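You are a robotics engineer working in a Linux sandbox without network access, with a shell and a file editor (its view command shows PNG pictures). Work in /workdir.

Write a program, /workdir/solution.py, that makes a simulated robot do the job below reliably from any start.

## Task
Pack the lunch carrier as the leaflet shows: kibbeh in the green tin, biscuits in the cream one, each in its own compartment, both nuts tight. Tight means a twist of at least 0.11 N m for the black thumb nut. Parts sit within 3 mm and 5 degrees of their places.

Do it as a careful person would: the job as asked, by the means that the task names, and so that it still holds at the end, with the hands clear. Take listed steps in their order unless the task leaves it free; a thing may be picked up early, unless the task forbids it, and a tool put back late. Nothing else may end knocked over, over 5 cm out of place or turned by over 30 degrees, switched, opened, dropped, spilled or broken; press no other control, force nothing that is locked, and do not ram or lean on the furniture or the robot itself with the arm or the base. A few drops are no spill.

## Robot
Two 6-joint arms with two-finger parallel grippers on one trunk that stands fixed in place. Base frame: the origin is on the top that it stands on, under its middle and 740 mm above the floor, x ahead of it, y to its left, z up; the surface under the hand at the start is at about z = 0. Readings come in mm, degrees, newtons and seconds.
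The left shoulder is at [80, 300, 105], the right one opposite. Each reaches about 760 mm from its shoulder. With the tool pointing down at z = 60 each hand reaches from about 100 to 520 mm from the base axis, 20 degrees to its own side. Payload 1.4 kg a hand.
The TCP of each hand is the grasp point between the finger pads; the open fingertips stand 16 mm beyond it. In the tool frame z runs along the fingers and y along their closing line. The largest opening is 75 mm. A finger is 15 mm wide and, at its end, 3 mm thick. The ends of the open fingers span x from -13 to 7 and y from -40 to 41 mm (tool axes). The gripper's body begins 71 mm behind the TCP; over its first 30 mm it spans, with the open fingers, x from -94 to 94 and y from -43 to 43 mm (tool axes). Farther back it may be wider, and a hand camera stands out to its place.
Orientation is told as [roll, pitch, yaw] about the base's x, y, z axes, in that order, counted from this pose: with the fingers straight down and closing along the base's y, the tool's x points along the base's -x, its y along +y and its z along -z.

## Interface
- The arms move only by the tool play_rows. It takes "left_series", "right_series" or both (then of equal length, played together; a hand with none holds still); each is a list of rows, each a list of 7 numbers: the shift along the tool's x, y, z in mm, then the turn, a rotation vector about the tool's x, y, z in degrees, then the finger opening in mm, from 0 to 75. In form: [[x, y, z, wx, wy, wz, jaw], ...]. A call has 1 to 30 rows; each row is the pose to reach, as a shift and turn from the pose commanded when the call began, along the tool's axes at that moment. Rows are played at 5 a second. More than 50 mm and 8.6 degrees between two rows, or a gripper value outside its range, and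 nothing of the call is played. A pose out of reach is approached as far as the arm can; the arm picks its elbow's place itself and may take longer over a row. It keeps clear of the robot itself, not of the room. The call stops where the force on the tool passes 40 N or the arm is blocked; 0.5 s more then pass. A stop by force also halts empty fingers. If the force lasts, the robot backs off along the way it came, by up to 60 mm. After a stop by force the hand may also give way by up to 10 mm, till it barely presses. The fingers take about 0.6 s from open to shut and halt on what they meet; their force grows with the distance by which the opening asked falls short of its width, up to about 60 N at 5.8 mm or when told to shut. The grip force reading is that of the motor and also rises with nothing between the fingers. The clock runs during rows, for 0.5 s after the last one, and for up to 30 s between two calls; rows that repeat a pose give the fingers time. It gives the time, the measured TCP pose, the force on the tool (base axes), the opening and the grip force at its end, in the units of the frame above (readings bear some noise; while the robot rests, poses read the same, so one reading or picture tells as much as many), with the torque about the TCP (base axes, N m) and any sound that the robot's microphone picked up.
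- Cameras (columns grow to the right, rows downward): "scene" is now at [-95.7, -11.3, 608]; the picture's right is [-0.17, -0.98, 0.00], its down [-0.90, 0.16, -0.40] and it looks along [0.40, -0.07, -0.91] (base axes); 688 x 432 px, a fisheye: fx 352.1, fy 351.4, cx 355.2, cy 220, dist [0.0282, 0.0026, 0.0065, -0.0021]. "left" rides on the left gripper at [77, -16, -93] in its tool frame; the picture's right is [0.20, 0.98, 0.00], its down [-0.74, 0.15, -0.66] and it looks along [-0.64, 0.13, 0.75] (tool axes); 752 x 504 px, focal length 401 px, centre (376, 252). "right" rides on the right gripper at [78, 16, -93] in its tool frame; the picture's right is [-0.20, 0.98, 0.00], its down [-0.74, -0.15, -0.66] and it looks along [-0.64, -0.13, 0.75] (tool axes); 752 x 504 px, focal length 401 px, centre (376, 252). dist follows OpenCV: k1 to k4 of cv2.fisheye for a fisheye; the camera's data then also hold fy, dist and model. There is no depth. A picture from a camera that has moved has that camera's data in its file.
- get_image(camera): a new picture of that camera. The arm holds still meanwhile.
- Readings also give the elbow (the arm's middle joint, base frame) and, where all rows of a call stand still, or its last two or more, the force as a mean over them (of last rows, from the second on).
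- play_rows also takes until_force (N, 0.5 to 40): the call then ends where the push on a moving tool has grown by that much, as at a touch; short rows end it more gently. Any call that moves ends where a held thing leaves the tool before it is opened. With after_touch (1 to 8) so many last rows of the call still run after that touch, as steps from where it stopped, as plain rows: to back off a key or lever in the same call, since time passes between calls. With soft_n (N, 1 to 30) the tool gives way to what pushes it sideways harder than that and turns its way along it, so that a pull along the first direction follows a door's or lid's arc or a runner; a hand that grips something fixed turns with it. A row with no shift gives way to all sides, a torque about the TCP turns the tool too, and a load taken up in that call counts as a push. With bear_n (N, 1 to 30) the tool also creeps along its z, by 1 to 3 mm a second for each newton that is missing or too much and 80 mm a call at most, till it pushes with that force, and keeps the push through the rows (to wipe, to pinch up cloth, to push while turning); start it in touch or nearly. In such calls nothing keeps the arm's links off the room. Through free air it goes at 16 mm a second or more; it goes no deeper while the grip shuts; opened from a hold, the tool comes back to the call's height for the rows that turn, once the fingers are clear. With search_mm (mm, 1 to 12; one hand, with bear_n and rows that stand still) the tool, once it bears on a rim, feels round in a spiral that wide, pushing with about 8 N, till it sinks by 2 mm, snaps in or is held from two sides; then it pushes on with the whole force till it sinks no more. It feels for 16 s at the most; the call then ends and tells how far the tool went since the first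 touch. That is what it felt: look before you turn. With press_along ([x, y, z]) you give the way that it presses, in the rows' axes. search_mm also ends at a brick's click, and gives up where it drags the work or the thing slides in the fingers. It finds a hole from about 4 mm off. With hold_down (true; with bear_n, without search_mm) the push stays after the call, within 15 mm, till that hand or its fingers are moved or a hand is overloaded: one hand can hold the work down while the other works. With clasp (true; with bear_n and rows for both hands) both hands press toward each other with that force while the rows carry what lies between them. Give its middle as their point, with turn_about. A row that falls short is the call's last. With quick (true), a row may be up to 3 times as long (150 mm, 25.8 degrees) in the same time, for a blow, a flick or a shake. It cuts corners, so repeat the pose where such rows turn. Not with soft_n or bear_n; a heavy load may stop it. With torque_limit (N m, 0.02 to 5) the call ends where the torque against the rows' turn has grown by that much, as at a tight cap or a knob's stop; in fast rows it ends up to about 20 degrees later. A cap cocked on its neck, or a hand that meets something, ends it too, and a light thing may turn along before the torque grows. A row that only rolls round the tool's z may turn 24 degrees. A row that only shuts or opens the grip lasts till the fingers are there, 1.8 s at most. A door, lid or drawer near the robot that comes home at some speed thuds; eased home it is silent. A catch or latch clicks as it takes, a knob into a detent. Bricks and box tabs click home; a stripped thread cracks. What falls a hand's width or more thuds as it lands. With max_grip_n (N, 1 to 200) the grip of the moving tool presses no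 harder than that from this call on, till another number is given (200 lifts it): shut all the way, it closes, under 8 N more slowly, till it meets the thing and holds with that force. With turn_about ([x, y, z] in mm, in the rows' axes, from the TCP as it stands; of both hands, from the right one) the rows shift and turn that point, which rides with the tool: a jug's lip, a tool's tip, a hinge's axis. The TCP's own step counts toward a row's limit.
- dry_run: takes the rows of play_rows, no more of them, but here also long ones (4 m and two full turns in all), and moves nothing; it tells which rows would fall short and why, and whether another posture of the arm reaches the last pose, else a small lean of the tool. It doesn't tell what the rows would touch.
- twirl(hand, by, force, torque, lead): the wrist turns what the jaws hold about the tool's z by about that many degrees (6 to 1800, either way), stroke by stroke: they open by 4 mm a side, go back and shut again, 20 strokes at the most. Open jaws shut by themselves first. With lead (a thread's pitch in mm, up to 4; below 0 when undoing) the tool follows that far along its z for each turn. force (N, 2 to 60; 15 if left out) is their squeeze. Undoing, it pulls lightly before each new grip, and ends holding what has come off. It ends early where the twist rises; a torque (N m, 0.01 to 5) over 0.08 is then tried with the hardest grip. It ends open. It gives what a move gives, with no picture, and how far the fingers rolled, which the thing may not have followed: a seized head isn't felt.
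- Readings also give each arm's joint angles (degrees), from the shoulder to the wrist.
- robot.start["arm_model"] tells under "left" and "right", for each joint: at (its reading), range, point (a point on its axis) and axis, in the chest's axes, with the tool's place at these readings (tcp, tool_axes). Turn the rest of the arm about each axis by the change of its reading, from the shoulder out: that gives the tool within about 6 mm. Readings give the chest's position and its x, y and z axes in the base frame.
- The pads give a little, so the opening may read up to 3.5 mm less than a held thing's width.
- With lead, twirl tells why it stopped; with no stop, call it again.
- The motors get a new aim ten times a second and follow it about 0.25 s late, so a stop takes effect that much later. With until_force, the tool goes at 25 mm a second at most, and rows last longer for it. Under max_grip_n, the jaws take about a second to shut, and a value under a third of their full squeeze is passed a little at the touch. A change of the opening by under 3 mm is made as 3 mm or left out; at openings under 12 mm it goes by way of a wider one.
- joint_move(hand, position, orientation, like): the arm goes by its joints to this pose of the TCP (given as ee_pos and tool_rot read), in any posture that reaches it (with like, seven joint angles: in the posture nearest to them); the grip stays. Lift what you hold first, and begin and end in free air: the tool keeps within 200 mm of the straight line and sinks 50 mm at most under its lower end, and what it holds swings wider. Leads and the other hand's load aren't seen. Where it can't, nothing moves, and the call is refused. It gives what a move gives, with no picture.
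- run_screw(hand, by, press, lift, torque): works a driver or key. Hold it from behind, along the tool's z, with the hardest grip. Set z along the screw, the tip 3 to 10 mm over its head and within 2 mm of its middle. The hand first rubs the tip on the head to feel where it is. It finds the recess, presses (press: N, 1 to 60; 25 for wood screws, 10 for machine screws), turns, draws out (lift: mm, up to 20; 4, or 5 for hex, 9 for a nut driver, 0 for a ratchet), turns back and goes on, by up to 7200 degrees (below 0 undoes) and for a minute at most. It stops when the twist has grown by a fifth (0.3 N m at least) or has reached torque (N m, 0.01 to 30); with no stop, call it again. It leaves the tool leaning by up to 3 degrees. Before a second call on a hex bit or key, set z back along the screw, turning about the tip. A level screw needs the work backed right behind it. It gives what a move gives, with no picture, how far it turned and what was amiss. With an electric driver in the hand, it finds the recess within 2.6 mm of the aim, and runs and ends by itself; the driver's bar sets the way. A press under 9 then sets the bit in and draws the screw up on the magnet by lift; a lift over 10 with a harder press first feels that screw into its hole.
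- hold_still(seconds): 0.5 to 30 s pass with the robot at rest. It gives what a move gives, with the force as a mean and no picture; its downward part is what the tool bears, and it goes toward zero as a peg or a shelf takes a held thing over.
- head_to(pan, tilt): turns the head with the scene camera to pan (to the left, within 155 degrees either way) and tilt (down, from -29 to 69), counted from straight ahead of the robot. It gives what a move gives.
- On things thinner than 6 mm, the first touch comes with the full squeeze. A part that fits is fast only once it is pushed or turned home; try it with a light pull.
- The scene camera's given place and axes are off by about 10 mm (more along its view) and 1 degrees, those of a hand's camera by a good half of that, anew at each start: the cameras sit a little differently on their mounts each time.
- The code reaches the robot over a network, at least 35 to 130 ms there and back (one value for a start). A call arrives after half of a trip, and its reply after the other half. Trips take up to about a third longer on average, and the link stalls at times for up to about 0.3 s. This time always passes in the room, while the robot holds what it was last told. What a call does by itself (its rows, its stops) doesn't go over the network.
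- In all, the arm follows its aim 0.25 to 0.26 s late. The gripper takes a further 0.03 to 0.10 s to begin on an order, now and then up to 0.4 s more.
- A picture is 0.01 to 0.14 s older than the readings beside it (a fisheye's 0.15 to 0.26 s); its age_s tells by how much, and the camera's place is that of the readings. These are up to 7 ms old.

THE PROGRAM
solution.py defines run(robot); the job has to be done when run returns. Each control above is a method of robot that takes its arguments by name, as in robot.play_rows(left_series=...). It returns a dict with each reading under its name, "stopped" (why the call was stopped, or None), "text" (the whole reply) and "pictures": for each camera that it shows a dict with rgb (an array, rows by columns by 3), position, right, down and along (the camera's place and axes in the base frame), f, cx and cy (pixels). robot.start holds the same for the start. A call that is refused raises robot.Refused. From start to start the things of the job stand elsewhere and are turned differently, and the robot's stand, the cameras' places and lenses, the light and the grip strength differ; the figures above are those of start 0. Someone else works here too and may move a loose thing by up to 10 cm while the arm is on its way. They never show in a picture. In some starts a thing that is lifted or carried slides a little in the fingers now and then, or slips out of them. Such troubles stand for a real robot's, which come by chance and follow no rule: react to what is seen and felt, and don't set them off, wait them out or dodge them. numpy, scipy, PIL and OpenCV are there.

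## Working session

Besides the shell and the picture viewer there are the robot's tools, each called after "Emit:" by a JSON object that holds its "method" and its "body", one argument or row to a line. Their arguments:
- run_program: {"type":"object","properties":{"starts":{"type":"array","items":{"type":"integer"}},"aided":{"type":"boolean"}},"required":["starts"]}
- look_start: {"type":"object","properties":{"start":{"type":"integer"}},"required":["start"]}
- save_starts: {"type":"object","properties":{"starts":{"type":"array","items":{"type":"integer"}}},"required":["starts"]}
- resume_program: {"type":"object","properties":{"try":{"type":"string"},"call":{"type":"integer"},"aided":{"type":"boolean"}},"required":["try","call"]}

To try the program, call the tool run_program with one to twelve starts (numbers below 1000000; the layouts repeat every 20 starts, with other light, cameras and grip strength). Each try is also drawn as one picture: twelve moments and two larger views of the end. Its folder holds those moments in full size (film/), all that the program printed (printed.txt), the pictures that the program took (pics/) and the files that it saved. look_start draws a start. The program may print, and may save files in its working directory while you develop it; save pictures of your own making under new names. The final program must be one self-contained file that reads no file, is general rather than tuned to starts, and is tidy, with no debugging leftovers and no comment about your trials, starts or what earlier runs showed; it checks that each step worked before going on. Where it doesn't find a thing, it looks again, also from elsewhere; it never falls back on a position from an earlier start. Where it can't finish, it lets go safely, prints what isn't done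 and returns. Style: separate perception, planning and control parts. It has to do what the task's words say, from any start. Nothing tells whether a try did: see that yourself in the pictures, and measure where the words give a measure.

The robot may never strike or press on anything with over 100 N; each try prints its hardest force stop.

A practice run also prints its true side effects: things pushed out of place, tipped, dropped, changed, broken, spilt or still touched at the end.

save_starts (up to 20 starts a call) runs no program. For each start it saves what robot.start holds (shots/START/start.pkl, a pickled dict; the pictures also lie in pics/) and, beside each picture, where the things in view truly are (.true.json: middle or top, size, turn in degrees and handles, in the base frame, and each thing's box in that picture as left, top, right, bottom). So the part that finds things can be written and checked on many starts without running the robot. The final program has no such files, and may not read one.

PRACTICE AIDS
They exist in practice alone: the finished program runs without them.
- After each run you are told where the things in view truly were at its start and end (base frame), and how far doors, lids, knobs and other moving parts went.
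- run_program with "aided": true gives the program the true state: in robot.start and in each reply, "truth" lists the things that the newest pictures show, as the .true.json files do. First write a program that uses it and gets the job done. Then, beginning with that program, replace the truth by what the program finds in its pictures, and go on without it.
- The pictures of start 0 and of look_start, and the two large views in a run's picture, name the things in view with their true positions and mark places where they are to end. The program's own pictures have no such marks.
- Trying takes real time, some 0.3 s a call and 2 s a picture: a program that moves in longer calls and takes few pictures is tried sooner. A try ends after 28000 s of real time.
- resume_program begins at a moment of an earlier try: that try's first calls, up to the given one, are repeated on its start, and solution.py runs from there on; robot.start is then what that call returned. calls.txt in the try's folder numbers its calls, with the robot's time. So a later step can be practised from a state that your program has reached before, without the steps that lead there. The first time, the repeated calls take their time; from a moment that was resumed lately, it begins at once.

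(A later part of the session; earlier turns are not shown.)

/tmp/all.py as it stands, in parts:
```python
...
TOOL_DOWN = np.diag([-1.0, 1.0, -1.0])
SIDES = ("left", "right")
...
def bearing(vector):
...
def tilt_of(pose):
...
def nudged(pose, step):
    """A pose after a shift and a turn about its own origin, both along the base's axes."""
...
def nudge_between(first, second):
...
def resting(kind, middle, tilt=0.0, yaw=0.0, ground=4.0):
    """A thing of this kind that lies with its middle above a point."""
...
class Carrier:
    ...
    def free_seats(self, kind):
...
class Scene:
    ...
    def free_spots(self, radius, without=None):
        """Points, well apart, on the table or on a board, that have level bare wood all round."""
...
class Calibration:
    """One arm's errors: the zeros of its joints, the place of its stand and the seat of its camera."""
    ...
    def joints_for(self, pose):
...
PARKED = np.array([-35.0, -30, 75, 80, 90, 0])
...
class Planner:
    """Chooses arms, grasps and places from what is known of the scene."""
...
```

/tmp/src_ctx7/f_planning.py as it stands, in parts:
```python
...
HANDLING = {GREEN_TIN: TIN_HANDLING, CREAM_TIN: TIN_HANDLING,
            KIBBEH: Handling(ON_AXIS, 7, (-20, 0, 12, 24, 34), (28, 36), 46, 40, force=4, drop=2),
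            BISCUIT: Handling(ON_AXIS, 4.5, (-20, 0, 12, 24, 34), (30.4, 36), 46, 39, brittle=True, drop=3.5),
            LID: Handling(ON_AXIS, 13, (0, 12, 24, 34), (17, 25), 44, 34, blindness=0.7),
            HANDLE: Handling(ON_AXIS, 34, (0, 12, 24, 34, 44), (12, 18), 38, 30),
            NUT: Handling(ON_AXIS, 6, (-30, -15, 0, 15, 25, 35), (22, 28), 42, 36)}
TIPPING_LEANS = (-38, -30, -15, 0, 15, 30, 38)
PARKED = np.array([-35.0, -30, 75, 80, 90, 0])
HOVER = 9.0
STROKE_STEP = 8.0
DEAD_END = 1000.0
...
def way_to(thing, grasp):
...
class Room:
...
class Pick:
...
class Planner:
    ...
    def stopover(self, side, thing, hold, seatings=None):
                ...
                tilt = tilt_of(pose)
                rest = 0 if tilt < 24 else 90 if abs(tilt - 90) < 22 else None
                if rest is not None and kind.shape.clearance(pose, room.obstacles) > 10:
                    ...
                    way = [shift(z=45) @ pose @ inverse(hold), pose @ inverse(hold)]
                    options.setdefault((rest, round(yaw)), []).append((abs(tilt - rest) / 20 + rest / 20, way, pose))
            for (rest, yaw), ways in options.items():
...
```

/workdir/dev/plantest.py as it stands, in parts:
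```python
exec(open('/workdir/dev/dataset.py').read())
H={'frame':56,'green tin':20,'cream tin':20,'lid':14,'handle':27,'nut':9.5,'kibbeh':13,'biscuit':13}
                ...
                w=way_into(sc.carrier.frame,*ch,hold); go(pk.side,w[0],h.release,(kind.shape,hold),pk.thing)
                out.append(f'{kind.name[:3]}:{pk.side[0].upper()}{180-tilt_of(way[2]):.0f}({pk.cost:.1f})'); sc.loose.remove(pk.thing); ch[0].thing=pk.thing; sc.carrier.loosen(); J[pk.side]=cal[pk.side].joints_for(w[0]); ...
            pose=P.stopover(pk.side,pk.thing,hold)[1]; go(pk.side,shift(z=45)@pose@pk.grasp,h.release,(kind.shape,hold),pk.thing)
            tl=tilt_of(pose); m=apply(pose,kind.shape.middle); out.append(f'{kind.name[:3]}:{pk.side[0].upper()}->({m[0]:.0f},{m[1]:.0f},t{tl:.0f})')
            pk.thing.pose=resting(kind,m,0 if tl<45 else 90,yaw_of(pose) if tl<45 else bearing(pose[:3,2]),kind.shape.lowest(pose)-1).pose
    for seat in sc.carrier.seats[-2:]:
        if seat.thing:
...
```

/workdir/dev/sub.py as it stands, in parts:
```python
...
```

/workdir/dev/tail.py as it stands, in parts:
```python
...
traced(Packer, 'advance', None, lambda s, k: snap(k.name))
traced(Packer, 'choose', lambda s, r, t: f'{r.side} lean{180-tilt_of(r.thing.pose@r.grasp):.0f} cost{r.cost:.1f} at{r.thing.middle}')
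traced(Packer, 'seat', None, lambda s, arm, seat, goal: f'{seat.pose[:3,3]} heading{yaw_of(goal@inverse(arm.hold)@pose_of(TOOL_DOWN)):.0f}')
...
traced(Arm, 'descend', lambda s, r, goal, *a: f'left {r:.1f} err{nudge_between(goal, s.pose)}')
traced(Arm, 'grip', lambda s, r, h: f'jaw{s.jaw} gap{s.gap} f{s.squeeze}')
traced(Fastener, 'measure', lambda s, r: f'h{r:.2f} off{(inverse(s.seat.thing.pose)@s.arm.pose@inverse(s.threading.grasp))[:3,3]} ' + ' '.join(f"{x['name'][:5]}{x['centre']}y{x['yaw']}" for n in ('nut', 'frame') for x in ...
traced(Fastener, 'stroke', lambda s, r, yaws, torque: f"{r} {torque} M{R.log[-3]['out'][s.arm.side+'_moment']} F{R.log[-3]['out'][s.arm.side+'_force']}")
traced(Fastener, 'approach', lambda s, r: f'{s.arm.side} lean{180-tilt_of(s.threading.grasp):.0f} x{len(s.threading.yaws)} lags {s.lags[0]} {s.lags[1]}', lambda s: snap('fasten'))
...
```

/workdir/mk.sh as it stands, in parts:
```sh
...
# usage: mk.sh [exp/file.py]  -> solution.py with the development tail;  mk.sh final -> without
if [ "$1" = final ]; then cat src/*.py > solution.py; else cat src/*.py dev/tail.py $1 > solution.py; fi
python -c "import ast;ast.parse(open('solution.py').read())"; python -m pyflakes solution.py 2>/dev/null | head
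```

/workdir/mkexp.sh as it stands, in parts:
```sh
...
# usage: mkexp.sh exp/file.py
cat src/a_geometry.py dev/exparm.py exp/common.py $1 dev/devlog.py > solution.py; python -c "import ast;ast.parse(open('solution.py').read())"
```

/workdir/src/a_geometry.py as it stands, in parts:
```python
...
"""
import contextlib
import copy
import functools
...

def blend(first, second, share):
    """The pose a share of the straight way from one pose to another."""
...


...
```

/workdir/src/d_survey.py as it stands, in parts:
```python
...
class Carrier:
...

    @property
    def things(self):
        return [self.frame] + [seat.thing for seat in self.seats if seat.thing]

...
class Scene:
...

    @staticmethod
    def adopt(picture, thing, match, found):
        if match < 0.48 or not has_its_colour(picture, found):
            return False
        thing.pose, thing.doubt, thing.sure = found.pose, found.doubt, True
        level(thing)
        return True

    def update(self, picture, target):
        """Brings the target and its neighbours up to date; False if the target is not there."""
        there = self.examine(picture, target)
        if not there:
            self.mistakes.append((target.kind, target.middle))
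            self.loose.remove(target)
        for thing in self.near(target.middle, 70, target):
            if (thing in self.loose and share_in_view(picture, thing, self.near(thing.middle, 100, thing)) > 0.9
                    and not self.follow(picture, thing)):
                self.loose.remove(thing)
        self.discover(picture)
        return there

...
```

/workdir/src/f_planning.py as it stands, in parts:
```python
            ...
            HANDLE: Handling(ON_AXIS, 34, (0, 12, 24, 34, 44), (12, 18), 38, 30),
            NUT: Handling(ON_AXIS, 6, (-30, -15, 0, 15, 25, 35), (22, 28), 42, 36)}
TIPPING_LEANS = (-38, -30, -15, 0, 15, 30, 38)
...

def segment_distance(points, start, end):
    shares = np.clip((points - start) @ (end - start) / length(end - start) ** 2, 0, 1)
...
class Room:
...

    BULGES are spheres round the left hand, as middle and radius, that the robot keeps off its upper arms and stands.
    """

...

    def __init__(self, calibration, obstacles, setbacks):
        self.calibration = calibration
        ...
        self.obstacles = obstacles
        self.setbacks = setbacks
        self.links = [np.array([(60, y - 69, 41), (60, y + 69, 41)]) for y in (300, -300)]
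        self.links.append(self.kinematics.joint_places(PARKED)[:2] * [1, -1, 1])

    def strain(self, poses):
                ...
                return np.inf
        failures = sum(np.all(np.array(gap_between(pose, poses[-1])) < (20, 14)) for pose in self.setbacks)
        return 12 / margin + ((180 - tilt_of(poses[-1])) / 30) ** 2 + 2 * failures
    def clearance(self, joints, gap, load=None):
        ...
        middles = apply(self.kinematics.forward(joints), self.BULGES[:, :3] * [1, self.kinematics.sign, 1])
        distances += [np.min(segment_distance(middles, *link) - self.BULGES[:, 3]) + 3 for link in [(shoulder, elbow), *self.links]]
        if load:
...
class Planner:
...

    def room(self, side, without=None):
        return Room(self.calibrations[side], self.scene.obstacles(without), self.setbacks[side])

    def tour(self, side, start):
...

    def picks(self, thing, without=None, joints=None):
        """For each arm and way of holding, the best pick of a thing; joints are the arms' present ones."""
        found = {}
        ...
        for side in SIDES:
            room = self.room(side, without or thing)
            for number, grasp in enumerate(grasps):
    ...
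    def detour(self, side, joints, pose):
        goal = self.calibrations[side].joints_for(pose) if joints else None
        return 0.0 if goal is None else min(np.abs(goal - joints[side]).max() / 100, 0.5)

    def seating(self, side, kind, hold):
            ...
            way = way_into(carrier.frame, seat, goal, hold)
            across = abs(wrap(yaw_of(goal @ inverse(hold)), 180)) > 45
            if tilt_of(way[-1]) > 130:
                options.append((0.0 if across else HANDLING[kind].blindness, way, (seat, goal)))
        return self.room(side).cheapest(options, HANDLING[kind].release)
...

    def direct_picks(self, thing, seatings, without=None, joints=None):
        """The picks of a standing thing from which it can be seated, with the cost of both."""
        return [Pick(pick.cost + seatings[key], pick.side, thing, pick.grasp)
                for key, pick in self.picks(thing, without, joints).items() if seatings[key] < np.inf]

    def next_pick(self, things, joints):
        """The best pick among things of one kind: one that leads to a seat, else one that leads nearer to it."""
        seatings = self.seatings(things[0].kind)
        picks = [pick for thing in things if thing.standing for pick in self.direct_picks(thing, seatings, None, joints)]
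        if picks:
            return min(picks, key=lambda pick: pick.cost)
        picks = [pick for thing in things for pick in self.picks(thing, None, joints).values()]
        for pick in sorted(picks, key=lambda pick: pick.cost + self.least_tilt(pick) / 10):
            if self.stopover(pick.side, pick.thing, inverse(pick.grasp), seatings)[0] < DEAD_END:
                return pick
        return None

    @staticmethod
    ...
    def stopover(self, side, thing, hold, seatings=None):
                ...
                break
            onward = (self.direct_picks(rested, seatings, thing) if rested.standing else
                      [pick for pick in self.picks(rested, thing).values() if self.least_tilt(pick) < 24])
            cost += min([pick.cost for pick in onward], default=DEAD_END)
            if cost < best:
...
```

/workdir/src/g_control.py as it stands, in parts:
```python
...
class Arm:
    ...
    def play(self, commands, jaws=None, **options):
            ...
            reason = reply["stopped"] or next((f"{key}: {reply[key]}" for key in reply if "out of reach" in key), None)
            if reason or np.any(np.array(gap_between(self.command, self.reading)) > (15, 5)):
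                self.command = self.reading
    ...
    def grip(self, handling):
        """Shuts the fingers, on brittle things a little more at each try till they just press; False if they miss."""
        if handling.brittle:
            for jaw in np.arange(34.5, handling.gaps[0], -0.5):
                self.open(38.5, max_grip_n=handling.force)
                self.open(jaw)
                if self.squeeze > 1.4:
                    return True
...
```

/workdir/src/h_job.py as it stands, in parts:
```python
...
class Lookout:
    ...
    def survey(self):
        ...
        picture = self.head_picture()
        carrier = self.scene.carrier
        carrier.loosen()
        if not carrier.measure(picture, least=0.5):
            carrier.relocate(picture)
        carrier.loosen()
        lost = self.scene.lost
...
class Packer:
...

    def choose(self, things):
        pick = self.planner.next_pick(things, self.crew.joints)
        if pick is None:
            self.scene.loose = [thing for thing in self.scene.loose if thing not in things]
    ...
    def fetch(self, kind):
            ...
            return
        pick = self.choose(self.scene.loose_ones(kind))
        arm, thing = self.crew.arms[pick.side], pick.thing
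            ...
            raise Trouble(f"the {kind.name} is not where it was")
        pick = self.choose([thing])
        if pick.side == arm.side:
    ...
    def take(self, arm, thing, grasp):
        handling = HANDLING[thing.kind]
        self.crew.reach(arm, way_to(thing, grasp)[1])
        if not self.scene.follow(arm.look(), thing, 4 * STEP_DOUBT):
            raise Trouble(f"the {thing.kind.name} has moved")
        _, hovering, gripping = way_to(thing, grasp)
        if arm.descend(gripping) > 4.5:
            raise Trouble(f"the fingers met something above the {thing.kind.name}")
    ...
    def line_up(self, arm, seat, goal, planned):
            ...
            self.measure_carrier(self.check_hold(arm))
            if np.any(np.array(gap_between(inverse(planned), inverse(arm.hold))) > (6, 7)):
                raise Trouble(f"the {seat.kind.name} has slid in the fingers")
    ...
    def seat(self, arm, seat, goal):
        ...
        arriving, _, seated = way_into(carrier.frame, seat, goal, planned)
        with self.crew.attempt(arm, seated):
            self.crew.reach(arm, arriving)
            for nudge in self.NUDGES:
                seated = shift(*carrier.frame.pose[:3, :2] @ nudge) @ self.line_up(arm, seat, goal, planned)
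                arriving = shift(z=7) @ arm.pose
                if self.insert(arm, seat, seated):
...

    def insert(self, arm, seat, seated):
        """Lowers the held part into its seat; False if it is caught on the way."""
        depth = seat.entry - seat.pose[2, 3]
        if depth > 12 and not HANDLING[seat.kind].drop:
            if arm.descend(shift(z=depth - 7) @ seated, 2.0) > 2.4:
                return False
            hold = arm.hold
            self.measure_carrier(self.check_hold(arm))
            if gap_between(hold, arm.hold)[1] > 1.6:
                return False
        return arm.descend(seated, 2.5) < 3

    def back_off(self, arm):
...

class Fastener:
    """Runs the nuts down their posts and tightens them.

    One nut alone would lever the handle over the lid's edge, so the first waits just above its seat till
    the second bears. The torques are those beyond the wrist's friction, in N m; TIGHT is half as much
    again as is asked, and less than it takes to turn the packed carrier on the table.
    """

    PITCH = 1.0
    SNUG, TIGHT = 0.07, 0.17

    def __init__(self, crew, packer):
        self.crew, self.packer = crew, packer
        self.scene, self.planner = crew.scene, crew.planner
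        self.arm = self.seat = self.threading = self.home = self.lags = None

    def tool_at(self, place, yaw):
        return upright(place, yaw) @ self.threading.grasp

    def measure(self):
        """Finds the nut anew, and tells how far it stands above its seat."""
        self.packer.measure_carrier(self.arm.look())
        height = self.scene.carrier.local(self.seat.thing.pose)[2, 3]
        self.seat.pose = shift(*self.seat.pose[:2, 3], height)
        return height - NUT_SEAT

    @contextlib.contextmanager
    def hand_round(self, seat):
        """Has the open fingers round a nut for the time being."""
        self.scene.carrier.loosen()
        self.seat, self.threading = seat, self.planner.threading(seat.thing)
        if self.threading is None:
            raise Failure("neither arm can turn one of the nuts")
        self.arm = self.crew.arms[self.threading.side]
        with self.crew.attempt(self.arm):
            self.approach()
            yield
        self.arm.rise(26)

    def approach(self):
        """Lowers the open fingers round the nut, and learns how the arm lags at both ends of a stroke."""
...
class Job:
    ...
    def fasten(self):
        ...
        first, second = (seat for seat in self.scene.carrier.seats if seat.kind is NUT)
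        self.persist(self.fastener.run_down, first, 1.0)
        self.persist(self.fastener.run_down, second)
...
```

```bash
cd /workdir && cat > /tmp/e2.py <<'EOF'
import sys; sys.path.insert(0,'/workdir/dev')
from sub import sub
sub('src/d_survey.py',
'''        thing.pose, thing.doubt, thing.sure = found.pose, found.doubt, True
        level(thing)
''','''        spin = yaw_of(inverse(found.pose) @ thing.pose) * thing.kind.round
        thing.pose, thing.doubt, thing.sure = found.pose @ upright((0, 0, 0), spin), found.doubt, True
        level(thing)
''')
sub('src/f_planning.py',
"(-30, -15, 0, 15, 25, 35), (22, 28)","(-38, -30, -15, 0, 15, 25, 35), (22, 28)",
'''    BULGES are spheres round the left hand, as middle and radius, that the robot keeps off its upper arms and stands.
''','''    BULGES are spheres round the left hand, as middle and radius, that the robot keeps off its upper arms and stands;
    daring takes them to be that much smaller, and leaves it to the robot to refuse.
''',
"def __init__(self, calibration, obstacles, setbacks):","def __init__(self, calibration, obstacles, setbacks, daring):",
"        self.setbacks = setbacks\n","        self.setbacks = setbacks\n        self.radii = self.BULGES[:, 3] - 3 - daring\n",
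"- self.BULGES[:, 3]) + 3 for link","- self.radii) for link",
'''    def room(self, side, without=None):
        return Room(self.calibrations[side], self.scene.obstacles(without), self.setbacks[side])
''','''    def room(self, side, without=None, daring=0.0):
        return Room(self.calibrations[side], self.scene.obstacles(without), self.setbacks[side], daring)
''',
'''    def picks(self, thing, without=None, joints=None):
        """For each arm and way of holding, the best pick of a thing; joints are the arms' present ones."""''',
'''    def overview(self, side, arriving):
        """A pose behind this one from which the hand camera sees past a held part to both posts, or None."""
        back = unit(arriving[:3, 0] * [1, 1, 0])
        poses = [(extra, shift(*distance * back + aside * np.cross(UP, back)) @ arriving)
                 for extra, distance in ((0, 65), (1, 45)) for aside in (25, -25)]
        return self.room(side).cheapest([(extra, [pose], pose) for extra, pose in poses], 20)[1]

    def picks(self, thing, without=None, joints=None, daring=0.0):
        """For each arm and way of holding, the best pick of a thing; joints are those of the arms that are at hand."""''',
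"room = self.room(side, without or thing)","room = self.room(side, without or thing, daring)",
'''        goal = self.calibrations[side].joints_for(pose) if joints else None
''','''        if joints and side not in joints:
            return 2.0
        goal = self.calibrations[side].joints_for(pose) if joints else None
''',
'''    def direct_picks(self, thing, seatings, without=None, joints=None):
        """The picks of a standing thing from which it can be seated, with the cost of both."""
        return [Pick(pick.cost + seatings[key], pick.side, thing, pick.grasp)
                for key, pick in self.picks(thing, without, joints).items() if seatings[key] < np.inf]

    def next_pick(self, things, joints):
        """The best pick among things of one kind: one that leads to a seat, else one that leads nearer to it."""
        seatings = self.seatings(things[0].kind)
        picks = [pick for thing in things if thing.standing for pick in self.direct_picks(thing, seatings, None, joints)]
        if picks:
            return min(picks, key=lambda pick: pick.cost)
        picks = [pick for thing in things for pick in self.picks(thing, None, joints).values()]
        for pick in sorted(picks, key=lambda pick: pick.cost + self.least_tilt(pick) / 10):
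            if self.stopover(pick.side, pick.thing, inverse(pick.grasp), seatings)[0] < DEAD_END:
                return pick
        return None
''','''    @staticmethod
    def direct(picks, seatings):
        """Those of a thing's picks from which it can be seated, with the cost of both."""
        return [Pick(pick.cost + seatings[key], pick.side, pick.thing, pick.grasp)
                for key, pick in picks.items() if pick.thing.standing and seatings[key] < np.inf]

    def next_pick(self, things, joints):
        """The best pick among things of one kind: one that leads to a seat, else one that leads nearer to it."""
        seatings = self.seatings(things[0].kind)
        for daring in (0.0, 6.0):
            choices = [self.picks(thing, None, joints, daring) for thing in things]
            direct = [pick for picks in choices for pick in self.direct(picks, seatings)]
            if direct:
                return min(direct, key=lambda pick: pick.cost)
            for pick in sorted((pick for picks in choices for pick in picks.values()),
                               key=lambda pick: pick.cost + self.least_tilt(pick) / 10):
                if self.stopover(pick.side, pick.thing, inverse(pick.grasp), seatings)[0] < DEAD_END:
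                    return pick
        return None
''',
'''            onward = (self.direct_picks(rested, seatings, thing) if rested.standing else
                      [pick for pick in self.picks(rested, thing).values() if self.least_tilt(pick) < 24])
''','''            picks = self.picks(rested, thing)
            onward = (self.direct(picks, seatings) if rested.standing else
                      [pick for pick in picks.values() if self.least_tilt(pick) < 24])
''')
sub('src/g_control.py',
'''    @property
    def lag(self):''','''    def rub(self, goal):
        """Slides what is held round on what has caught it, in widening circles, till it sinks to a pose; or False."""
        for radius in (1.5, 2.5, 3.5, 4.5):
            caught = self.pose[2, 3] - goal[2, 3]
            middle = self.reading_for(shift(z=caught - 2.5) @ goal)
            circle = [nudged(middle, np.array([radius * np.cos(angle), radius * np.sin(angle), 0, 0, 0, np.sin(2.5 * angle)]))
                      for angle in np.radians(np.arange(0, 721, 40))]
            self.play(circle + [middle])
            if self.pose[2, 3] - goal[2, 3] < caught - 1.2 and self.descend(goal, 2.0) < 2.6:
                return True
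        return False

    @property
    def lag(self):''',
'''        """Shuts the fingers, on brittle things a little more at each try till they just press; False if they miss."""
        if handling.brittle:
            for jaw in np.arange(34.5, handling.gaps[0], -0.5):
                self.open(38.5, max_grip_n=handling.force)
                self.open(jaw)
''','''        """Shuts the fingers; False if they miss.

        On brittle things they shut a little more at each try till they just press, always by whole millimetres
        and from well open, as the gripper would make a lesser change with a jerk.
        """
        if handling.brittle:
            jaw = handling.gaps[1] - 0.5
            while jaw > handling.gaps[0] + 0.5:
                self.open(handling.release, max_grip_n=handling.force)
                jaw = self.gap - int(self.gap - jaw + 1.2)
                self.open(jaw)
''')
sub('src/h_job.py',
'''        carrier.loosen()
        if not carrier.measure(picture, least=0.5):
            carrier.relocate(picture)
        carrier.loosen()
''','''        carrier.relocate(picture)
''',
'''        carrier = self.scene.carrier
        picture = self.inspect(apply(''','''        carrier = self.scene.carrier
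        carrier.loosen()
        picture = self.inspect(apply(''',
'''    def choose(self, things):
        pick = self.planner.next_pick(things, self.crew.joints)
''','''    def choose(self, things, joints):
        pick = self.planner.next_pick(things, joints)
''',
"self.choose(self.scene.loose_ones(kind))","self.choose(self.scene.loose_ones(kind), self.crew.joints)",
"self.choose([thing])","self.choose([thing], {arm.side: arm.joints})",
'''        self.crew.reach(arm, way_to(thing, grasp)[1])
        if not self.scene.follow(arm.look(), thing, 4 * STEP_DOUBT):
            raise Trouble(f"the {thing.kind.name} has moved")
        _, hovering, gripping = way_to(thing, grasp)
''','''        _, hovering, planned = way_to(thing, grasp)
        self.crew.reach(arm, hovering)
        if not self.scene.examine(arm.look(), thing, 4 * STEP_DOUBT):
            raise Trouble(f"the {thing.kind.name} has moved")
        _, hovering, gripping = way_to(thing, grasp)
        if apart(planned, gripping, 8, 12):
            raise Trouble(f"the {thing.kind.name} lies otherwise than it seemed")
''',
"if np.any(np.array(gap_between(inverse(planned), inverse(arm.hold))) > (6, 7)):","if apart(inverse(planned), inverse(arm.hold), 6, 7):",
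'''        with self.crew.attempt(arm, seated):
            self.crew.reach(arm, arriving)
            for nudge''','''        with self.crew.attempt(arm, seated):
            if not thing.kind.round and not held_across(goal, planned):
                self.look_past(arm, arriving)
            self.crew.reach(arm, arriving)
            for nudge''',
'''    def insert(self, arm, seat, seated):
        """Lowers the held part into its seat; False if it is caught on the way."""
        depth = seat.entry - seat.pose[2, 3]
        if depth > 12 and not HANDLING[seat.kind].drop:
            if arm.descend(shift(z=depth - 7) @ seated, 2.0) > 2.4:
                return False
            hold = arm.hold
            self.measure_carrier(self.check_hold(arm))
            if gap_between(hold, arm.hold)[1] > 1.6:
                return False
        return arm.descend(seated, 2.5) < 3
''','''    def look_past(self, arm, arriving):
        """Measures the carrier from further back, where the held part hides neither post."""
        pose = self.planner.overview(arm.side, arriving)
        if pose is not None:
            self.crew.reach(arm, pose)
            self.measure_carrier(self.check_hold(arm))

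    def insert(self, arm, seat, seated):
        """Lowers the held part into its seat and presses it home; False if it is caught on the way."""
        if seat.kind in FOOD:
            return arm.descend(seated, 2.5) < 3
        if seat.kind is not LID:
            started = shift(z=seat.entry - 8 - seat.pose[2, 3]) @ seated
            if arm.descend(started, 2.0) > 2.8 and not (seat.entry == POST_TOP and arm.rub(started)):
                return False
            hold = arm.hold
            self.measure_carrier(self.check_hold(arm))
            height = self.scene.carrier.local(self.scene.held.pose)[2, 3]
            if height > seat.entry - 4 or gap_between(hold, arm.hold)[1] > (4 if seat.kind.round else 1.6):
                return False
        return seat.kind is NUT or arm.descend(shift(z=-2.5) @ seated, 2.5) < 5.5
''')
sub('src/a_geometry.py','''def blend(first''','''def apart(first, second, distance, angle):
    """Whether two poses differ by more than a distance or an angle."""
    return bool(np.any(np.array(gap_between(first, second)) > (distance, angle)))


def blend(first''')
sub('src/g_control.py',"np.any(np.array(gap_between(self.command, self.reading)) > (15, 5))","apart(self.command, self.reading, 15, 5)")
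sub('src/f_planning.py',"sum(np.all(np.array(gap_between(pose, poses[-1])) < (20, 14)) for","sum(not apart(pose, poses[-1], 20, 14) for",
'''            across = abs(wrap(yaw_of(goal @ inverse(hold)), 180)) > 45
''','',
"0.0 if across else","0.0 if held_across(goal, hold) else",
'''def segment_distance(''','''def held_across(goal, hold):
    """Whether the hand camera looks across the posts' line, and so sees both posts, when a part is at its goal."""
    return abs(wrap(yaw_of(goal @ inverse(hold)), 180)) > 45


def segment_distance(''')
s=open('/workdir/src/h_job.py').read()
a=s.index('class Fastener:'); b=s.index('# ====',a)
new='''class Fastener:
    """Runs the nuts down their posts and tightens them.

    One nut alone would lever the handle over the lid's edge, so the first waits just above its seat till
    the second bears. The torques are those beyond the wrist's friction, in N m; TIGHT is half as much
    again as is asked, and less than it takes to turn the packed carrier on the table.
    """

    PITCH = 1.0
    SNUG, TIGHT = 0.07, 0.17
    NEAR = 1.45

    def __init__(self, crew, packer):
        self.crew, self.packer = crew, packer
        self.scene, self.planner = crew.scene, crew.planner
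        self.turns = collections.Counter()
        self.arm = self.seat = self.threading = self.home = self.lags = None

    @property
    def height(self):
        """How far the nut stands above its seat, going by the turns it was given."""
        return THREAD_START - NUT_SEAT - self.PITCH * self.turns[self.seat]

    @property
    def place(self):
        return self.seat.thing.pose[:3, 3].copy()

    @property
    def grasped(self):
        """The pose of a nut that is in the middle of the fingers."""
        return self.arm.pose @ inverse(self.threading.grasp)

    def tool_at(self, place, yaw):
        return upright(place, yaw) @ self.threading.grasp

    def measure(self, swing=0.0):
        """Finds the nut anew, and tells how far the carrier, which may have swung round it, has turned."""
        carrier = self.scene.carrier
        heading = yaw_of(carrier.frame.pose)
        self.seat.pose = shift(*self.seat.pose[:2, 3], NUT_SEAT + max(self.height, 0))
        carrier.loosen()
        carrier.allow_swing(self.place, swing)
        self.packer.measure_carrier(self.arm.look())
        return wrap(yaw_of(carrier.frame.pose) - heading)

    @contextlib.contextmanager
    def hand_round(self, seat):
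        """Has the open fingers round a nut for the time being."""
        self.scene.carrier.loosen()
        self.seat, self.threading = seat, self.planner.threading(seat.thing)
        if self.threading is None:
            raise Failure("neither arm can turn one of the nuts")
        self.arm = self.crew.arms[self.threading.side]
        with self.crew.attempt(self.arm):
            self.approach()
            yield
        self.arm.rise(26)

    def approach(self):
        """Lowers the open fingers round the nut, and learns how the arm lags at both ends of a stroke."""
        arm, yaws = self.arm, self.threading.yaws
        self.crew.reach(arm, shift(z=26) @ self.tool_at(self.place, yaws[0]), HANDLING[NUT].release + 2)
        self.measure()
        arm.descend(shift(z=10) @ self.tool_at(self.place, yaws[0]), 4.0)
        self.measure()
        self.home = self.place
        if arm.descend(self.tool_at(self.home, yaws[0])) > 3:
            raise Trouble("the fingers do not get round the nut")
        self.lags = []
        for way in (yaws[1:], yaws[-2::-1]):
            arm.sweep([self.tool_at(self.home, yaw) for yaw in way], arm.lag)
            self.lags.append(arm.lag)
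            if apart(arm.command, arm.reading, 5, 1.5):
                raise Trouble("the fingers rub on the carrier")
        self.measure()

    def twist(self, yaws, torque):
        """One stroke there and back; True if the nut resisted with this torque or took the carrier along."""
        reached = self.stroke(yaws, torque)
        self.arm.open(HANDLING[NUT].release)
        self.swing_back()
        return self.measure(6.0 if self.height < self.NEAR else 0.0) < -5 or reached

    def stroke(self, yaws, torque):
        """Grips the nut and turns it through some yaws; True if its twist reached the torque.

        The stroke also draws the light carrier back to where it stood, so that it does not wander.
        """
        arm, start = self.arm, self.place
        if length((self.grasped[:3, 3] - start) * [1, 1, 0.6]) > 1.2:
            arm.move(self.tool_at(start, yaws[0]))
        if not arm.grip(HANDLING[NUT]):
            raise Trouble("the fingers missed the nut")
        gripped = self.grasped
        start[2] = gripped[2, 3]
        angle = yaws[0] - yaws[-1]
        drift = (start - self.home) * [1, 1, 0]
        end = start - unit(drift) * min(length(drift), angle / 40) - UP * self.PITCH * angle / 360
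        poses = [self.tool_at(place, yaw) for place, yaw in zip(np.linspace(start, end, len(yaws)), yaws)]
        try:
            arm.sweep(poses[1:], self.lags[0], torque_limit=torque)
        except Halt as halt:
            if "torque" not in str(halt):
                raise
            return True
        finally:
            self.turns[self.seat] += wrap(yaw_of(gripped) - yaw_of(self.grasped)) / 360
        return False

    def swing_back(self):
        start, first = self.grasped, self.threading.yaws[0]
        angle = wrap(first - yaw_of(start))
        way = np.linspace([*start[:3, 3], first - angle], [*self.place, first], int(abs(angle) / STROKE_STEP) + 3)
        self.arm.sweep([self.tool_at(row[:3], row[3]) for row in way[1:]], self.lags[1])

    def run_down(self, seat, leave=-np.inf):
        """Turns a nut till it stands so far above its seat, or bears on the handle."""
        with self.hand_round(seat):
            self.turn_down(leave)

    def turn_down(self, leave):
        snugs = 0
        while self.height > leave and snugs < (1 if self.height < self.NEAR else 3):
            if self.height < -5:
                raise Failure("a nut turns on and on without bearing")
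            snugs = snugs + 1 if self.twist(self.threading.yaws, self.SNUG) else 0

    def tighten(self, seat, loose):
        """Twists a nut in short, slow strokes till it resists twice in a row; a loose one is run down first.

        Tells whether it was tight already.
        """
        with self.hand_round(seat):
            if loose:
                self.turn_down(-np.inf)
            yielded = resisted = 0
            while resisted < 2:
                if yielded > 15:
                    raise Trouble("a nut does not get tight")
                reached = self.twist(self.threading.yaws[0] - np.arange(0, 22, 3), self.TIGHT)
                yielded, resisted = (yielded, resisted + 1) if reached else (yielded + 1, 0)
        return not loose and yielded == 0


'''
s=s[:a]+new+s[b:]
s=s.replace("self.persist(self.fastener.run_down, first, 1.0)","self.persist(self.fastener.run_down, first, Fastener.NEAR)")
open('/workdir/src/h_job.py','w').write(s)
sub('src/a_geometry.py',"import contextlib\n","import collections\nimport contextlib\n")
sub('dev/tail.py',
"lambda s, r, t: f'{r.side} lean","lambda s, r, t, j: f'{r.side} lean",
"traced(Fastener, 'measure', lambda s, r: f'h{r:.2f} off","traced(Fastener, 'measure', lambda s, r, *a: f'h{s.height:.2f} y{r:.1f} z{s.place[2]:.1f} off",
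"M{R.log[-3]['out'][s.arm.side+'_moment']} F{R.log[-3]['out'][s.arm.side+'_force']}","M{R.log[-1]['out'][s.arm.side+'_moment']} F{R.log[-1]['out'][s.arm.side+'_force']}",
"traced(Arm, 'grip',","traced(Arm, 'rub', lambda s, r, goal: f'{r} err{nudge_between(goal, s.pose)}')\ntraced(Packer, 'insert', lambda s, r, arm, seat, seated: f'{r} {untwist(inverse(seat.pose)@s.scene.carrier.local(s.scene.held.pose))[:3]}')\ntraced(Arm, 'grip',")
EOF
python /tmp/e2.py && ./mk.sh && (python dev/plantest.py 0 1 2 3 4 5 6 7 8 9 > /tmp/p1.txt 2>&1 & python dev/plantest.py 10 11 12 13 14 15 16 17 18 19 > /tmp/p2.txt 2>&1; wait; cat /tmp/p1.txt /tmp/p2.txt | sed -E 's/\([0-9]\.[0-9]\)//g' | cut -c1-260)
```

```text
0 23s gre:L0 kib:L12 kib:R12 kib:R12 kib:L24 cre:L12 bis:L12 bis:R12 bis:R12 bis:L24 lid:R12 han:R24 nut:R15 nut:R15 thr:L15x16 thr:L15x16
1 26s gre:L->(221,249,t0) gre:L12 kib:R12 kib:R12 kib:L13 kib:L12 cre:L12 bis:R12 bis:R12 bis:L24 bis:L24 lid:R12 han:L44 nut:R15 nut:R15 thr:L15x16 thr:L15x16
2 25s gre:L12 kib:L12 kib:L12 kib:L24 kib:L24 cre:L12 bis:L12 bis:L12 bis:L24 bis:L24 lid:R->(221,111,t0) lid:L12 han:L24 nut:L15 nut:L15 thr:L15x16 thr:L15x16
3 24s gre:L->(212,240,t0) gre:L0 kib:R12 kib:R12 kib:L12 kib:R11 cre:L12 bis:R12 bis:R12 bis:R24 bis:L24 lid:R12 han:R24 nut:R15 nut:R30 thr:L15x16 thr:L15x16
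4 25s gre:L0 kib:L0 kib:L6 kib:L12 kib:L24 cre:L12 bis:L12 bis:R24 bis:L24 bis:L24 lid:R24 han:L24 nut:L15 nut:L15 thr:L15x16 thr:L15x16
5 21s gre:L12 kib:L12 kib:L12 kib:L12 kib:R12 cre:L12 bis:L24 bis:L0 bis:R24 bis:L24 lid:R24 han:R24 nut:R15 nut:L35 thr:L15x16 thr:L15x16
6 20s gre:L12 kib:L0 kib:L12 kib:L12 kib:L24 cre:L12 bis:L0 bis:L12 bis:R24 bis:L24 lid:R34 han:L24 nut:L15 nut:L15 thr:L15x16 thr:L15x16
7 22s gre:R24 kib:R12 kib:R12 kib:R12 kib:R24 cre:R34 bis:R12 bis:R12 bis:R12 bis:R24 lid:R12 han:R12 nut:R15 nut:R30 thr:R15x16 thr:R15x16
8 24s gre:L0 kib:L0 kib:L12 kib:R12 kib:L24 cre:L12 bis:L24 bis:R24 bis:L24 bis:R34 lid:R24 han:R34 nut:R15 nut:L30 thr:L15x11 thr:L15x16
9 46s gre:L12 kib:L12 kib:L12 kib:R34 kib:R->(182,90,t91) kib:R->(227,99,t22) kib:L24 cre:L12 bis:L12 bis:L0 bis:L12 bis:L24 lid:R34 han:L24 nut:L15 nut:L15 thr:L15x16 thr:L15x16
10 55s gre:L0 kib:L12 kib:L12 kib:L24 kib:L24 cre:L12 bis:L12 bis:R24 bis:L24 bis:L34 lid:R24 han:L44 nut:L25 nut:L->(242,33,t104) nut:R->(293,6,t22) nut:L15 thr:L15x6 thr:L15x16
11 44s gre:L24 kib:R12 kib:R12 kib:R12 kib:R24 cre:L24 bis:R12 bis:R12 bis:R0 bis:R->(329,-186,t0) bis:R24 lid:R12 han:R12 nut:R15 nut:R15 thr:R15x16 thr:R15x16
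12 18s gre:L0 kib:L12 kib:L12 kib:R12 kib:L17 cre:L12 bis:L12 bis:L24 bis:R24 bis:L24 lid:R24 han:L44 nut:L15 nut:R25 thr:L15x11 thr:L15x16
13 26s gre:L12 kib:R12 kib:R12 kib:R12 kib:R24 cre:L24 bis:R12 bis:R12 bis:R12 bis:R24 lid:R12 han:R24 nut:R15 nut:R15 thr:R15x16 thr:L15x16
14 18s gre:L12 kib:L12 kib:R12 kib:L12 kib:R12 cre:L12 bis:L12 bis:R12 bis:R24 bis:L24 lid:R24 han:R34 nut:L15 nut:R25 thr:L15x11 thr:L15x16
15 43s gre:L0 kib:L12 kib:R12 kib:L12 kib:L->(368,165,t12) kib:L24 cre:L12 bis:L12 bis:L12 bis:R12 bis:L24 lid:R24 han:R24 nut:L15 nut:R15 thr:R15x16 thr:L15x16
16 49s gre:L0 kib:R12 kib:R12 kib:R12 kib:L24 cre:L12 bis:R12 bis:R0 bis:R0 bis:R->(290,69,t0) bis:L12 lid:R12 han:R12 nut:R15 nut:R30 thr:L15x16 thr:R15x16
17 55s gre:L0 kib:L0 kib:L12 kib:L24 kib:R->(92,72,t91) kib:R->(92,72,t90) kib:R->(92,72,t90) kib:R->(92,72,t90) kib:R->(92,72,t90) cre:L12 bis:R24 bis:R24 bis:R24 bis:R34 lid:R24 han:R24 nut:L15 nut:L15 thr:L15x11 thr:L15x16
18 14s gre:L0 kib:L12 kib:L12 kib:L24 kib:L24 cre:L12 bis:L12 bis:L24 bis:L24 bis:R34 lid:R24 han:L44 nut:R25 nut:L25 thr:L15x16 thr:L15x11
19 51s gre:L12 kib:R12 kib:R12 kib:L24 kib:R->(185,-24,t91) kib:L->(221,111,t22) kib:L12 cre:L12 bis:R12 bis:R12 bis:R24 bis:R0 lid:R12 han:R24 nut:R15 nut:R25 thr:R15x16 thr:L15x16
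```

```bash
cd /workdir && cat > /tmp/t17.py <<'EOF'
import sys; sys.argv=['x']
exec(open('/workdir/dev/plantest.py').read())
sc=true_scene(17); cal={x:Calibration(x) for x in SIDES}; P=Planner(sc,cal); J={x:PARKED for x in SIDES}
print('frame',sc.carrier.frame.middle)
g=sc.loose_ones(GREEN_TIN)[0]; sc.loose.remove(g); sc.carrier.seats[0].thing=g
for t in sc.loose_ones(KIBBEH):
    print(t.middle,tilt_of(t.pose))
    if t.standing: sc.loose.remove(t); next(s for s in sc.carrier.free_seats(KIBBEH)).thing=t
sc.carrier.loosen()
t=sc.loose_ones(KIBBEH)[0]
for n in range(3):
    se=P.seatings(KIBBEH); print({k:round(v,1) for k,v in se.items()})
    for pk in sorted(P.picks(t,None,J).values(),key=lambda p:p.cost+P.least_tilt(p)/10):
        t0=time.time(); c,pose=P.stopover(pk.side,t,inverse(pk.grasp),se); print(pk.side,round(pk.cost,1),round(P.least_tilt(pk)),round(c,1),pose is not None and (pose[:3,3].round(),round(tilt_of(pose))),round(time.time()-t0,1))
    pk=P.next_pick([t],J); pose=P.stopover(pk.side,t,inverse(pk.grasp))[1]; tl=tilt_of(pose); m=apply(pose,t.shape.middle)
    t.pose=resting(KIBBEH,m,0 if tl<45 else 90,yaw_of(pose) if tl<45 else bearing(pose[:3,2]),t.shape.lowest(pose)-1).pose
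    if t.standing: break
print(len(sc.free_spots(29)),[s.round() for s in sc.free_spots(29)])
EOF
python /tmp/t17.py 2>&1 | sed -E 's/array//g; s/np.float64//g' | cut -c1-700
```

```text
frame [178. 157.  56.]
[119.   5.  16.] 91.0
[257.  -8.  21.] 0.0
[338. 174.  13.] 8.537736462515939e-07
[432.  91.  13.] 0.0
{('left', 0): inf, ('left', 1): inf, ('left', 2): inf, ('left', 3): 3.2, ('left', 4): inf, ('right', 0): inf, ('right', 1): 5.4, ('right', 2): 3.4, ('right', 3): 2.8, ('right', 4): inf}
right 2.1 38 8.7 (([86., 83., 18.]), 91) 3.9
right 3.6 23 8.9 (([222.,   9.,  13.]), 23) 5.0
left 2.2 53 8.6 (([86., 83., 18.]), 91) 3.9
right 2.2 53 9.5 (([119.,  29.,  18.]), 91) 3.6
left 2.1 68 8.7 (([86., 83., 18.]), 91) 4.0
{('left', 0): inf, ('left', 1): inf, ('left', 2): inf, ('left', 3): 3.2, ('left', 4): inf, ('right', 0): inf, ('right', 1): 5.4, ('right', 2): 3.4, ('right', 3): 2.8, ('right', 4): inf}
right 1.2 37 8.6 (([86., 83., 18.]), 90) 3.7
right 2.8 22 8.8 (([222.,   9.,  13.]), 22) 5.1
left 2.3 37 8.0 (([262.,  55.,  18.]), 90) 4.0
left 1.1 52 8.5 (([86., 83., 18.]), 90) 4.1
right 2.0 52 9.4 (([118.,  29.,  18.]), 90) 3.7
left 1.1 67 8.6 (([86., 83., 18.]), 90) 4.0
left 2.1 82 9.4 (([86., 83., 22.]), 105) 3.5
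left 3.8 90 9.4 (([278., 122.,  20.]), 98) 2.9
{('left', 0): inf, ('left', 1): inf, ('left', 2): inf, ('left', 3): 3.2, ('left', 4): inf, ('right', 0): inf, ('right', 1): 5.4, ('right', 2): 3.4, ('right', 3): 2.8, ('right', 4): inf}
right 1.2 37 8.6 (([86., 83., 18.]), 90) 3.2
right 2.8 22 8.8 (([222.,   9.,  13.]), 22) 4.6
left 2.3 37 8.0 (([262.,  55.,  18.]), 90) 3.7
left 1.1 52 8.5 (([86., 83., 18.]), 90) 3.7
right 2.0 52 9.4 (([118.,  29.,  18.]), 90) 3.0
left 1.1 67 8.6 (([86., 83., 18.]), 90) 3.1
left 2.1 82 9.4 (([86., 83., 22.]), 105) 3.2
left 3.8 90 9.4 (([278., 122.,  20.]), 98) 2.7
78 [([164., 687.,   0.]), ([110., 687.,   0.]), ([167., 642.,   0.]), ([ 86., 648.,   0.]), ([128., 618.,   0.]), ([ 83., 603.,   0.]), ([635., 591.,   0.]), ([125., 573.,   0.]), ([ 623., -219.,    0.]), ([ 332., -420.,    8.]), ([ 83., 555.,   0.]), ([ 245., -420.,    8.]), ([ 431., -390.,    0.]), ([ 290., -402.,    8.]), ([ 581., -246.,    0.]), ([ 590., -186.,    0.]), ([ 356., -369.,    0.]), ([ 470., -360.,    0.]), ([ 635., -174.,    0.]), ([494., 501.,   0.]), ([359., 141.,   0.]), ([212., 420.,   8.]), ([ 215., -384.,    8.]), ([110., 516.,   0.]), ([ 506., -321.,    0.]), ([209., 369.,   8.]), ([ 401., -354.,    0.]), ([ 551., -150.,    0.]), ([ 197., -342.,    8.]), ([ 548., -210
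```

```bash
cd /workdir && cat > /tmp/e3.py <<'EOF'
import sys; sys.path.insert(0,'/workdir/dev')
from sub import sub
sub('src/f_planning.py',
"key=lambda pick: pick.cost + self.least_tilt(pick) / 10):","key=lambda pick: (self.least_tilt(pick) >= RIGHTED, pick.cost + self.least_tilt(pick) / 10)):",
"rest = 0 if tilt < 24 else","rest = 0 if tilt < RIGHTED else",
"if self.least_tilt(pick) < 24])","if self.least_tilt(pick) < RIGHTED])",
"abs(tilt - rest) / 20 + rest / 20","abs(tilt - rest) / 20 + rest / 10",
"PARKED = np.array","RIGHTED = 24.0\nPARKED = np.array")
EOF
python /tmp/e3.py; (python dev/plantest.py 9 10 15 > /tmp/p1.txt 2>&1 & python dev/plantest.py 17 19 > /tmp/p2.txt 2>&1; wait; cat /tmp/p1.txt /tmp/p2.txt | sed -E 's/\([0-9]\.[0-9]\)//g' | cut -c1-260)
```

```text
9 35s gre:L12 kib:L12 kib:L12 kib:R34 kib:R->(227,99,t23) kib:L24 cre:L12 bis:L12 bis:L0 bis:L12 bis:L24 lid:R34 han:L24 nut:L15 nut:L15 thr:L15x16 thr:L15x16
10 55s gre:L0 kib:L12 kib:L12 kib:L24 kib:L24 cre:L12 bis:L12 bis:R24 bis:L24 bis:L34 lid:R24 han:L44 nut:L25 nut:L->(242,33,t104) nut:R->(293,6,t22) nut:L15 thr:L15x6 thr:L15x16
15 43s gre:L0 kib:L12 kib:R12 kib:L12 kib:L->(368,165,t12) kib:L24 cre:L12 bis:L12 bis:L12 bis:R12 bis:L24 lid:R24 han:R24 nut:L15 nut:R15 thr:R15x16 thr:L15x16
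17 33s gre:L0 kib:L0 kib:L12 kib:L24 kib:R->(227,9,t23) kib:R24 cre:L12 bis:R24 bis:R24 bis:R24 bis:R34 lid:R24 han:R24 nut:L15 nut:L15 thr:L15x11 thr:L15x16
19 51s gre:L12 kib:R12 kib:R12 kib:L24 kib:R->(185,-24,t91) kib:L->(221,111,t22) kib:L12 cre:L12 bis:R12 bis:R12 bis:R24 bis:R0 lid:R12 han:R24 nut:R15 nut:R25 thr:R15x16 thr:L15x16
```

```bash
cd /workdir && cat > dev/replay.py <<'EOF'
# open-loop replay of a logged run through the present program (catches plain errors); usage: replay.py RUN
import sys; ARGS=sys.argv[1:]; sys.argv=['x']
exec(open('/workdir/dev/fits.py').read())
import os; os.makedirs('/tmp/rp',exist_ok=True); os.chdir('/tmp/rp')
L=logs.load(ARGS[0])
def full(o):
    o=dict(o)
    if o.get('pictures'): o['pictures']={k:dict(p,rgb=logs.rgb(p)) for k,p in o['pictures'].items()}
    return o
class Fake:
    class Refused(Exception): pass
    start=full(L[0]['out']); i=0; n=0
    def next_picture(s): return next(j for j in range(s.i+1,len(L)) if L[j]['call']=='get_image')
    def get_image(s,camera):
        s.i=s.next_picture(); s.n+=1
        if camera not in L[s.i]['out']['pictures'] or s.n>int(ARGS[1]): raise SystemExit(f'diverged at {s.i}')
        return full(L[s.i]['out'])
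    def any(s,**k): return dict(L[s.next_picture()-1]['out'],stopped=None,pictures={})
    play_rows=hold_still=head_to=any
exec(open('/workdir/dev/tail.py').read())
run(Fake())
EOF
timeout 500 python dev/replay.py 035_start18 60; tail -32 /tmp/rp/trace.txt | sed -E 's/ +/ /g' | cut -c1-200; grep take_stock /tmp/rp/trace.txt | sed -E 's/ +/ /g' | cut -c1-900
```

```text
5 9s take_stock green tin err[ -7.7 -2.4 -17.8] y0.5 t1.5/0; cream tin err[-14.4 -4.2 -13.8] y84.6 t7.8/7; lid err[-35.3 11. -2.9] t1.7/9; handle err[-11.8 3.9 -7.1] y0.8 t0.8/0; kibbeh err[-18. 1.5 -
29 53s observe left 0 [0. 0. 0. 0. 0. 0. 0. 0. 0.]
29 53s observe left 1 [-0. 0.2 0.1 0.5 -0.6 -1.1 1.5 0.5 -0.4]
29 53s observe left 1 [ 0.1 0.2 0.1 0.7 0.4 -0.9 2. -0.9 -0.4]
29 53s observe left 1 [ 0.1 0.2 0.1 0.7 0.4 -0.8 2.1 -0.9 -0.8]
29 53s observe left 1 [ 0.1 -0.1 0. 1. 0.4 0.4 2.6 -0.4 -2.2]
29 53s observe left 1 [ 0.1 -0.1 0. 1.1 0.4 0.2 3.2 -0.5 -2.8]
29 53s observe left 1 [ 0.1 -0.2 0. 1.3 0.3 0.3 3.7 -0.3 -2.8]
29 53s observe left 1 [ 0.1 -0.3 0. 1.3 0.3 0.3 3.7 -0.3 -3.1]
54 103s observe right 1 [ 0. -0. 0.1 0.2 -0. -0.2 0.6 0.1 -0.4]
54 103s observe right 1 [ 0. -0. 0. 0. -0.1 -0.9 0.2 0.3 -0.4]
54 103s observe right 1 [ 0.1 0.1 0.1 0.2 -0.2 -1. 0.6 -0.5 -0.4]
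54 103s observe right 2 [ 0. 0.5 -0. 0.3 -0.3 -1.1 0.2 -0.4 0.3]
54 103s observe right 1 [-0. 0.5 0. 0.4 -0.3 -1.2 0.4 0. 0.2]
54 103s observe right 1 [-0.2 0.4 0.1 0.5 -0.6 -1.4 1.1 0.3 -0.2]
54 103s observe right 2 [-0.2 0.6 0.1 0.3 -0.7 -1.5 0.4 0. 0.7]
54 103s observe right 1 [-0.2 0.6 -0. 0.5 -0.6 -1.4 0.5 0.1 -0.1]
56 121s take_stock green tin err[-1.6 0.6 -0.5] y0.2 t0.7/0; cream tin err[-1.6 -1. 1.4] y89.7 t7.8/7; lid err[-1.8 -0.4 -5. ] t9.1/9; handle err[-3.4 -0.4 -1.8] y0.5 t0.5/0; kibbeh err[ 0.3 -0.2 -4.4
56 121s advance green tin
56 121s choose left lean1 cost2.3 at[272.4 350.6 27.5]
59 126s fit68 examine m0.79 green tin err[-1.7 -0.6 -0.3] y-0.1 t0.9/0
59 126s choose left lean0 cost1.8 at[272.3 349.4 27.7]
62 159s fit103 examine m0.77 green tin err[-1.2 -0.7 -0.1] y-0.2 t0.8/0
64 173s descend left 40.3 err[ 1.9 0. 40.3 0.2 -0.1 -0.2]
64 173s TROUBLE advance Trouble('the fingers met something above the green tin')
64 173s recover Trouble('the fingers met something above the green tin')
67 173s END real 75s cpu 79s
5 9s take_stock green tin err[ -7.7 -2.4 -17.8] y0.5 t1.5/0; cream tin err[-14.4 -4.2 -13.8] y84.6 t7.8/7; lid err[-35.3 11. -2.9] t1.7/9; handle err[-11.8 3.9 -7.1] y0.8 t0.8/0; kibbeh err[-18. 1.5 -5.2] t0.2/0; kibbeh err[-13.3 -0.6 3.7] t0.2/0; kibbeh err[-13.4 0.6 -5.3] t0.3/0; kibbeh err[-15.7 1.1 -5.2] t0.2/0; biscuit err[-15. 1.6 -3.9] t0.1/0; biscuit err[-19.1 3.4 -3.7] t0.2/0; biscuit err[-16.9 2.6 -4.5] t0.1/0; biscuit err[-12.4 1.3 -5.2] t0.1/0; nut err[-12.7 4.8 -5.3] t0.1/0; nut err[-10. 4.7 -5.5] t0.2/0; frame err[-13.4 -2.2 0. ] y0.5 t0.0/0
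56 121s take_stock green tin err[-1.6 0.6 -0.5] y0.2 t0.7/0; cream tin err[-1.6 -1. 1.4] y89.7 t7.8/7; lid err[-1.8 -0.4 -5. ] t9.1/9; handle err[-3.4 -0.4 -1.8] y0.5 t0.5/0; kibbeh err[ 0.3 -0.2 -4.4] t0.1/0; kibbeh err[ 0.1 -0.6 -4.5] t0.2/0; kibbeh err[-0.2 -0.4 -4.4] t0.1/0; kibbeh err[-5.3 0.7 4.9] t0.3/0; biscuit err[-1.4 -1.5 -4.1] t0.1/0; biscuit err[-2. -0.8 -4.5] t0.2/0; biscuit err[-2.7 -1.2 -3.1] t0.1/0; biscuit err[-0.8 -1.1 -3.3] t0.3/0; nut err[-1.4 -1.4 -5.3] t0.0/0; nut err[-1.8 -1.1 -5.4] t0.1/0; frame err[-0.1 0.8 -0. ] y-0.2 t0.2/0diverged at 80
```

```bash
cd /workdir && python - <<'EOF'
import sys; sys.path.insert(0,'/workdir/dev')
from sub import sub
sub('dev/replay.py',"    play_rows=hold_still=head_to=any\n","""    hold_still=head_to=any
    def play_rows(s,**k):
        o=s.any(); side='left' if 'left_series' in k else 'right'; a=JOB[0].crew.arms[side]; row=k[side+'_series'][-1]; T=a.command@twist(np.array(row[:6]))
        from scipy.spatial.transform import Rotation as Ro
        o[side+'_ee_pos']=T[:3,3]; o[side+'_tool_rot']=Ro.from_matrix(T[:3,:3]@TOOL_DOWN).as_euler('xyz',degrees=True); return o
""")
EOF
timeout 560 python dev/replay.py 035_start18 80; tail -n +19 /tmp/rp/trace.txt | grep -v identify | sed -E 's/ +/ /g' | cut -c1-150 | tail -60
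```

```text
^^^^^^^^^^^^^^^^^^^^^^^^^^^^^^^^^^^^^^^
  File "/tmp/all.py", line 1754, in play
    reply = self.robot.play_rows(**{f"{self.side}_series": series}, **options)
  File "<string>", line 21, in call
ValueError: The truth value of an array with more than one element is ambiguous. Use a.any() or a.all()

ValueError: The truth value of an array with more than one element is ambiguous. Use a.any() or a.all()

1 9s END real 0s cpu 1s
```

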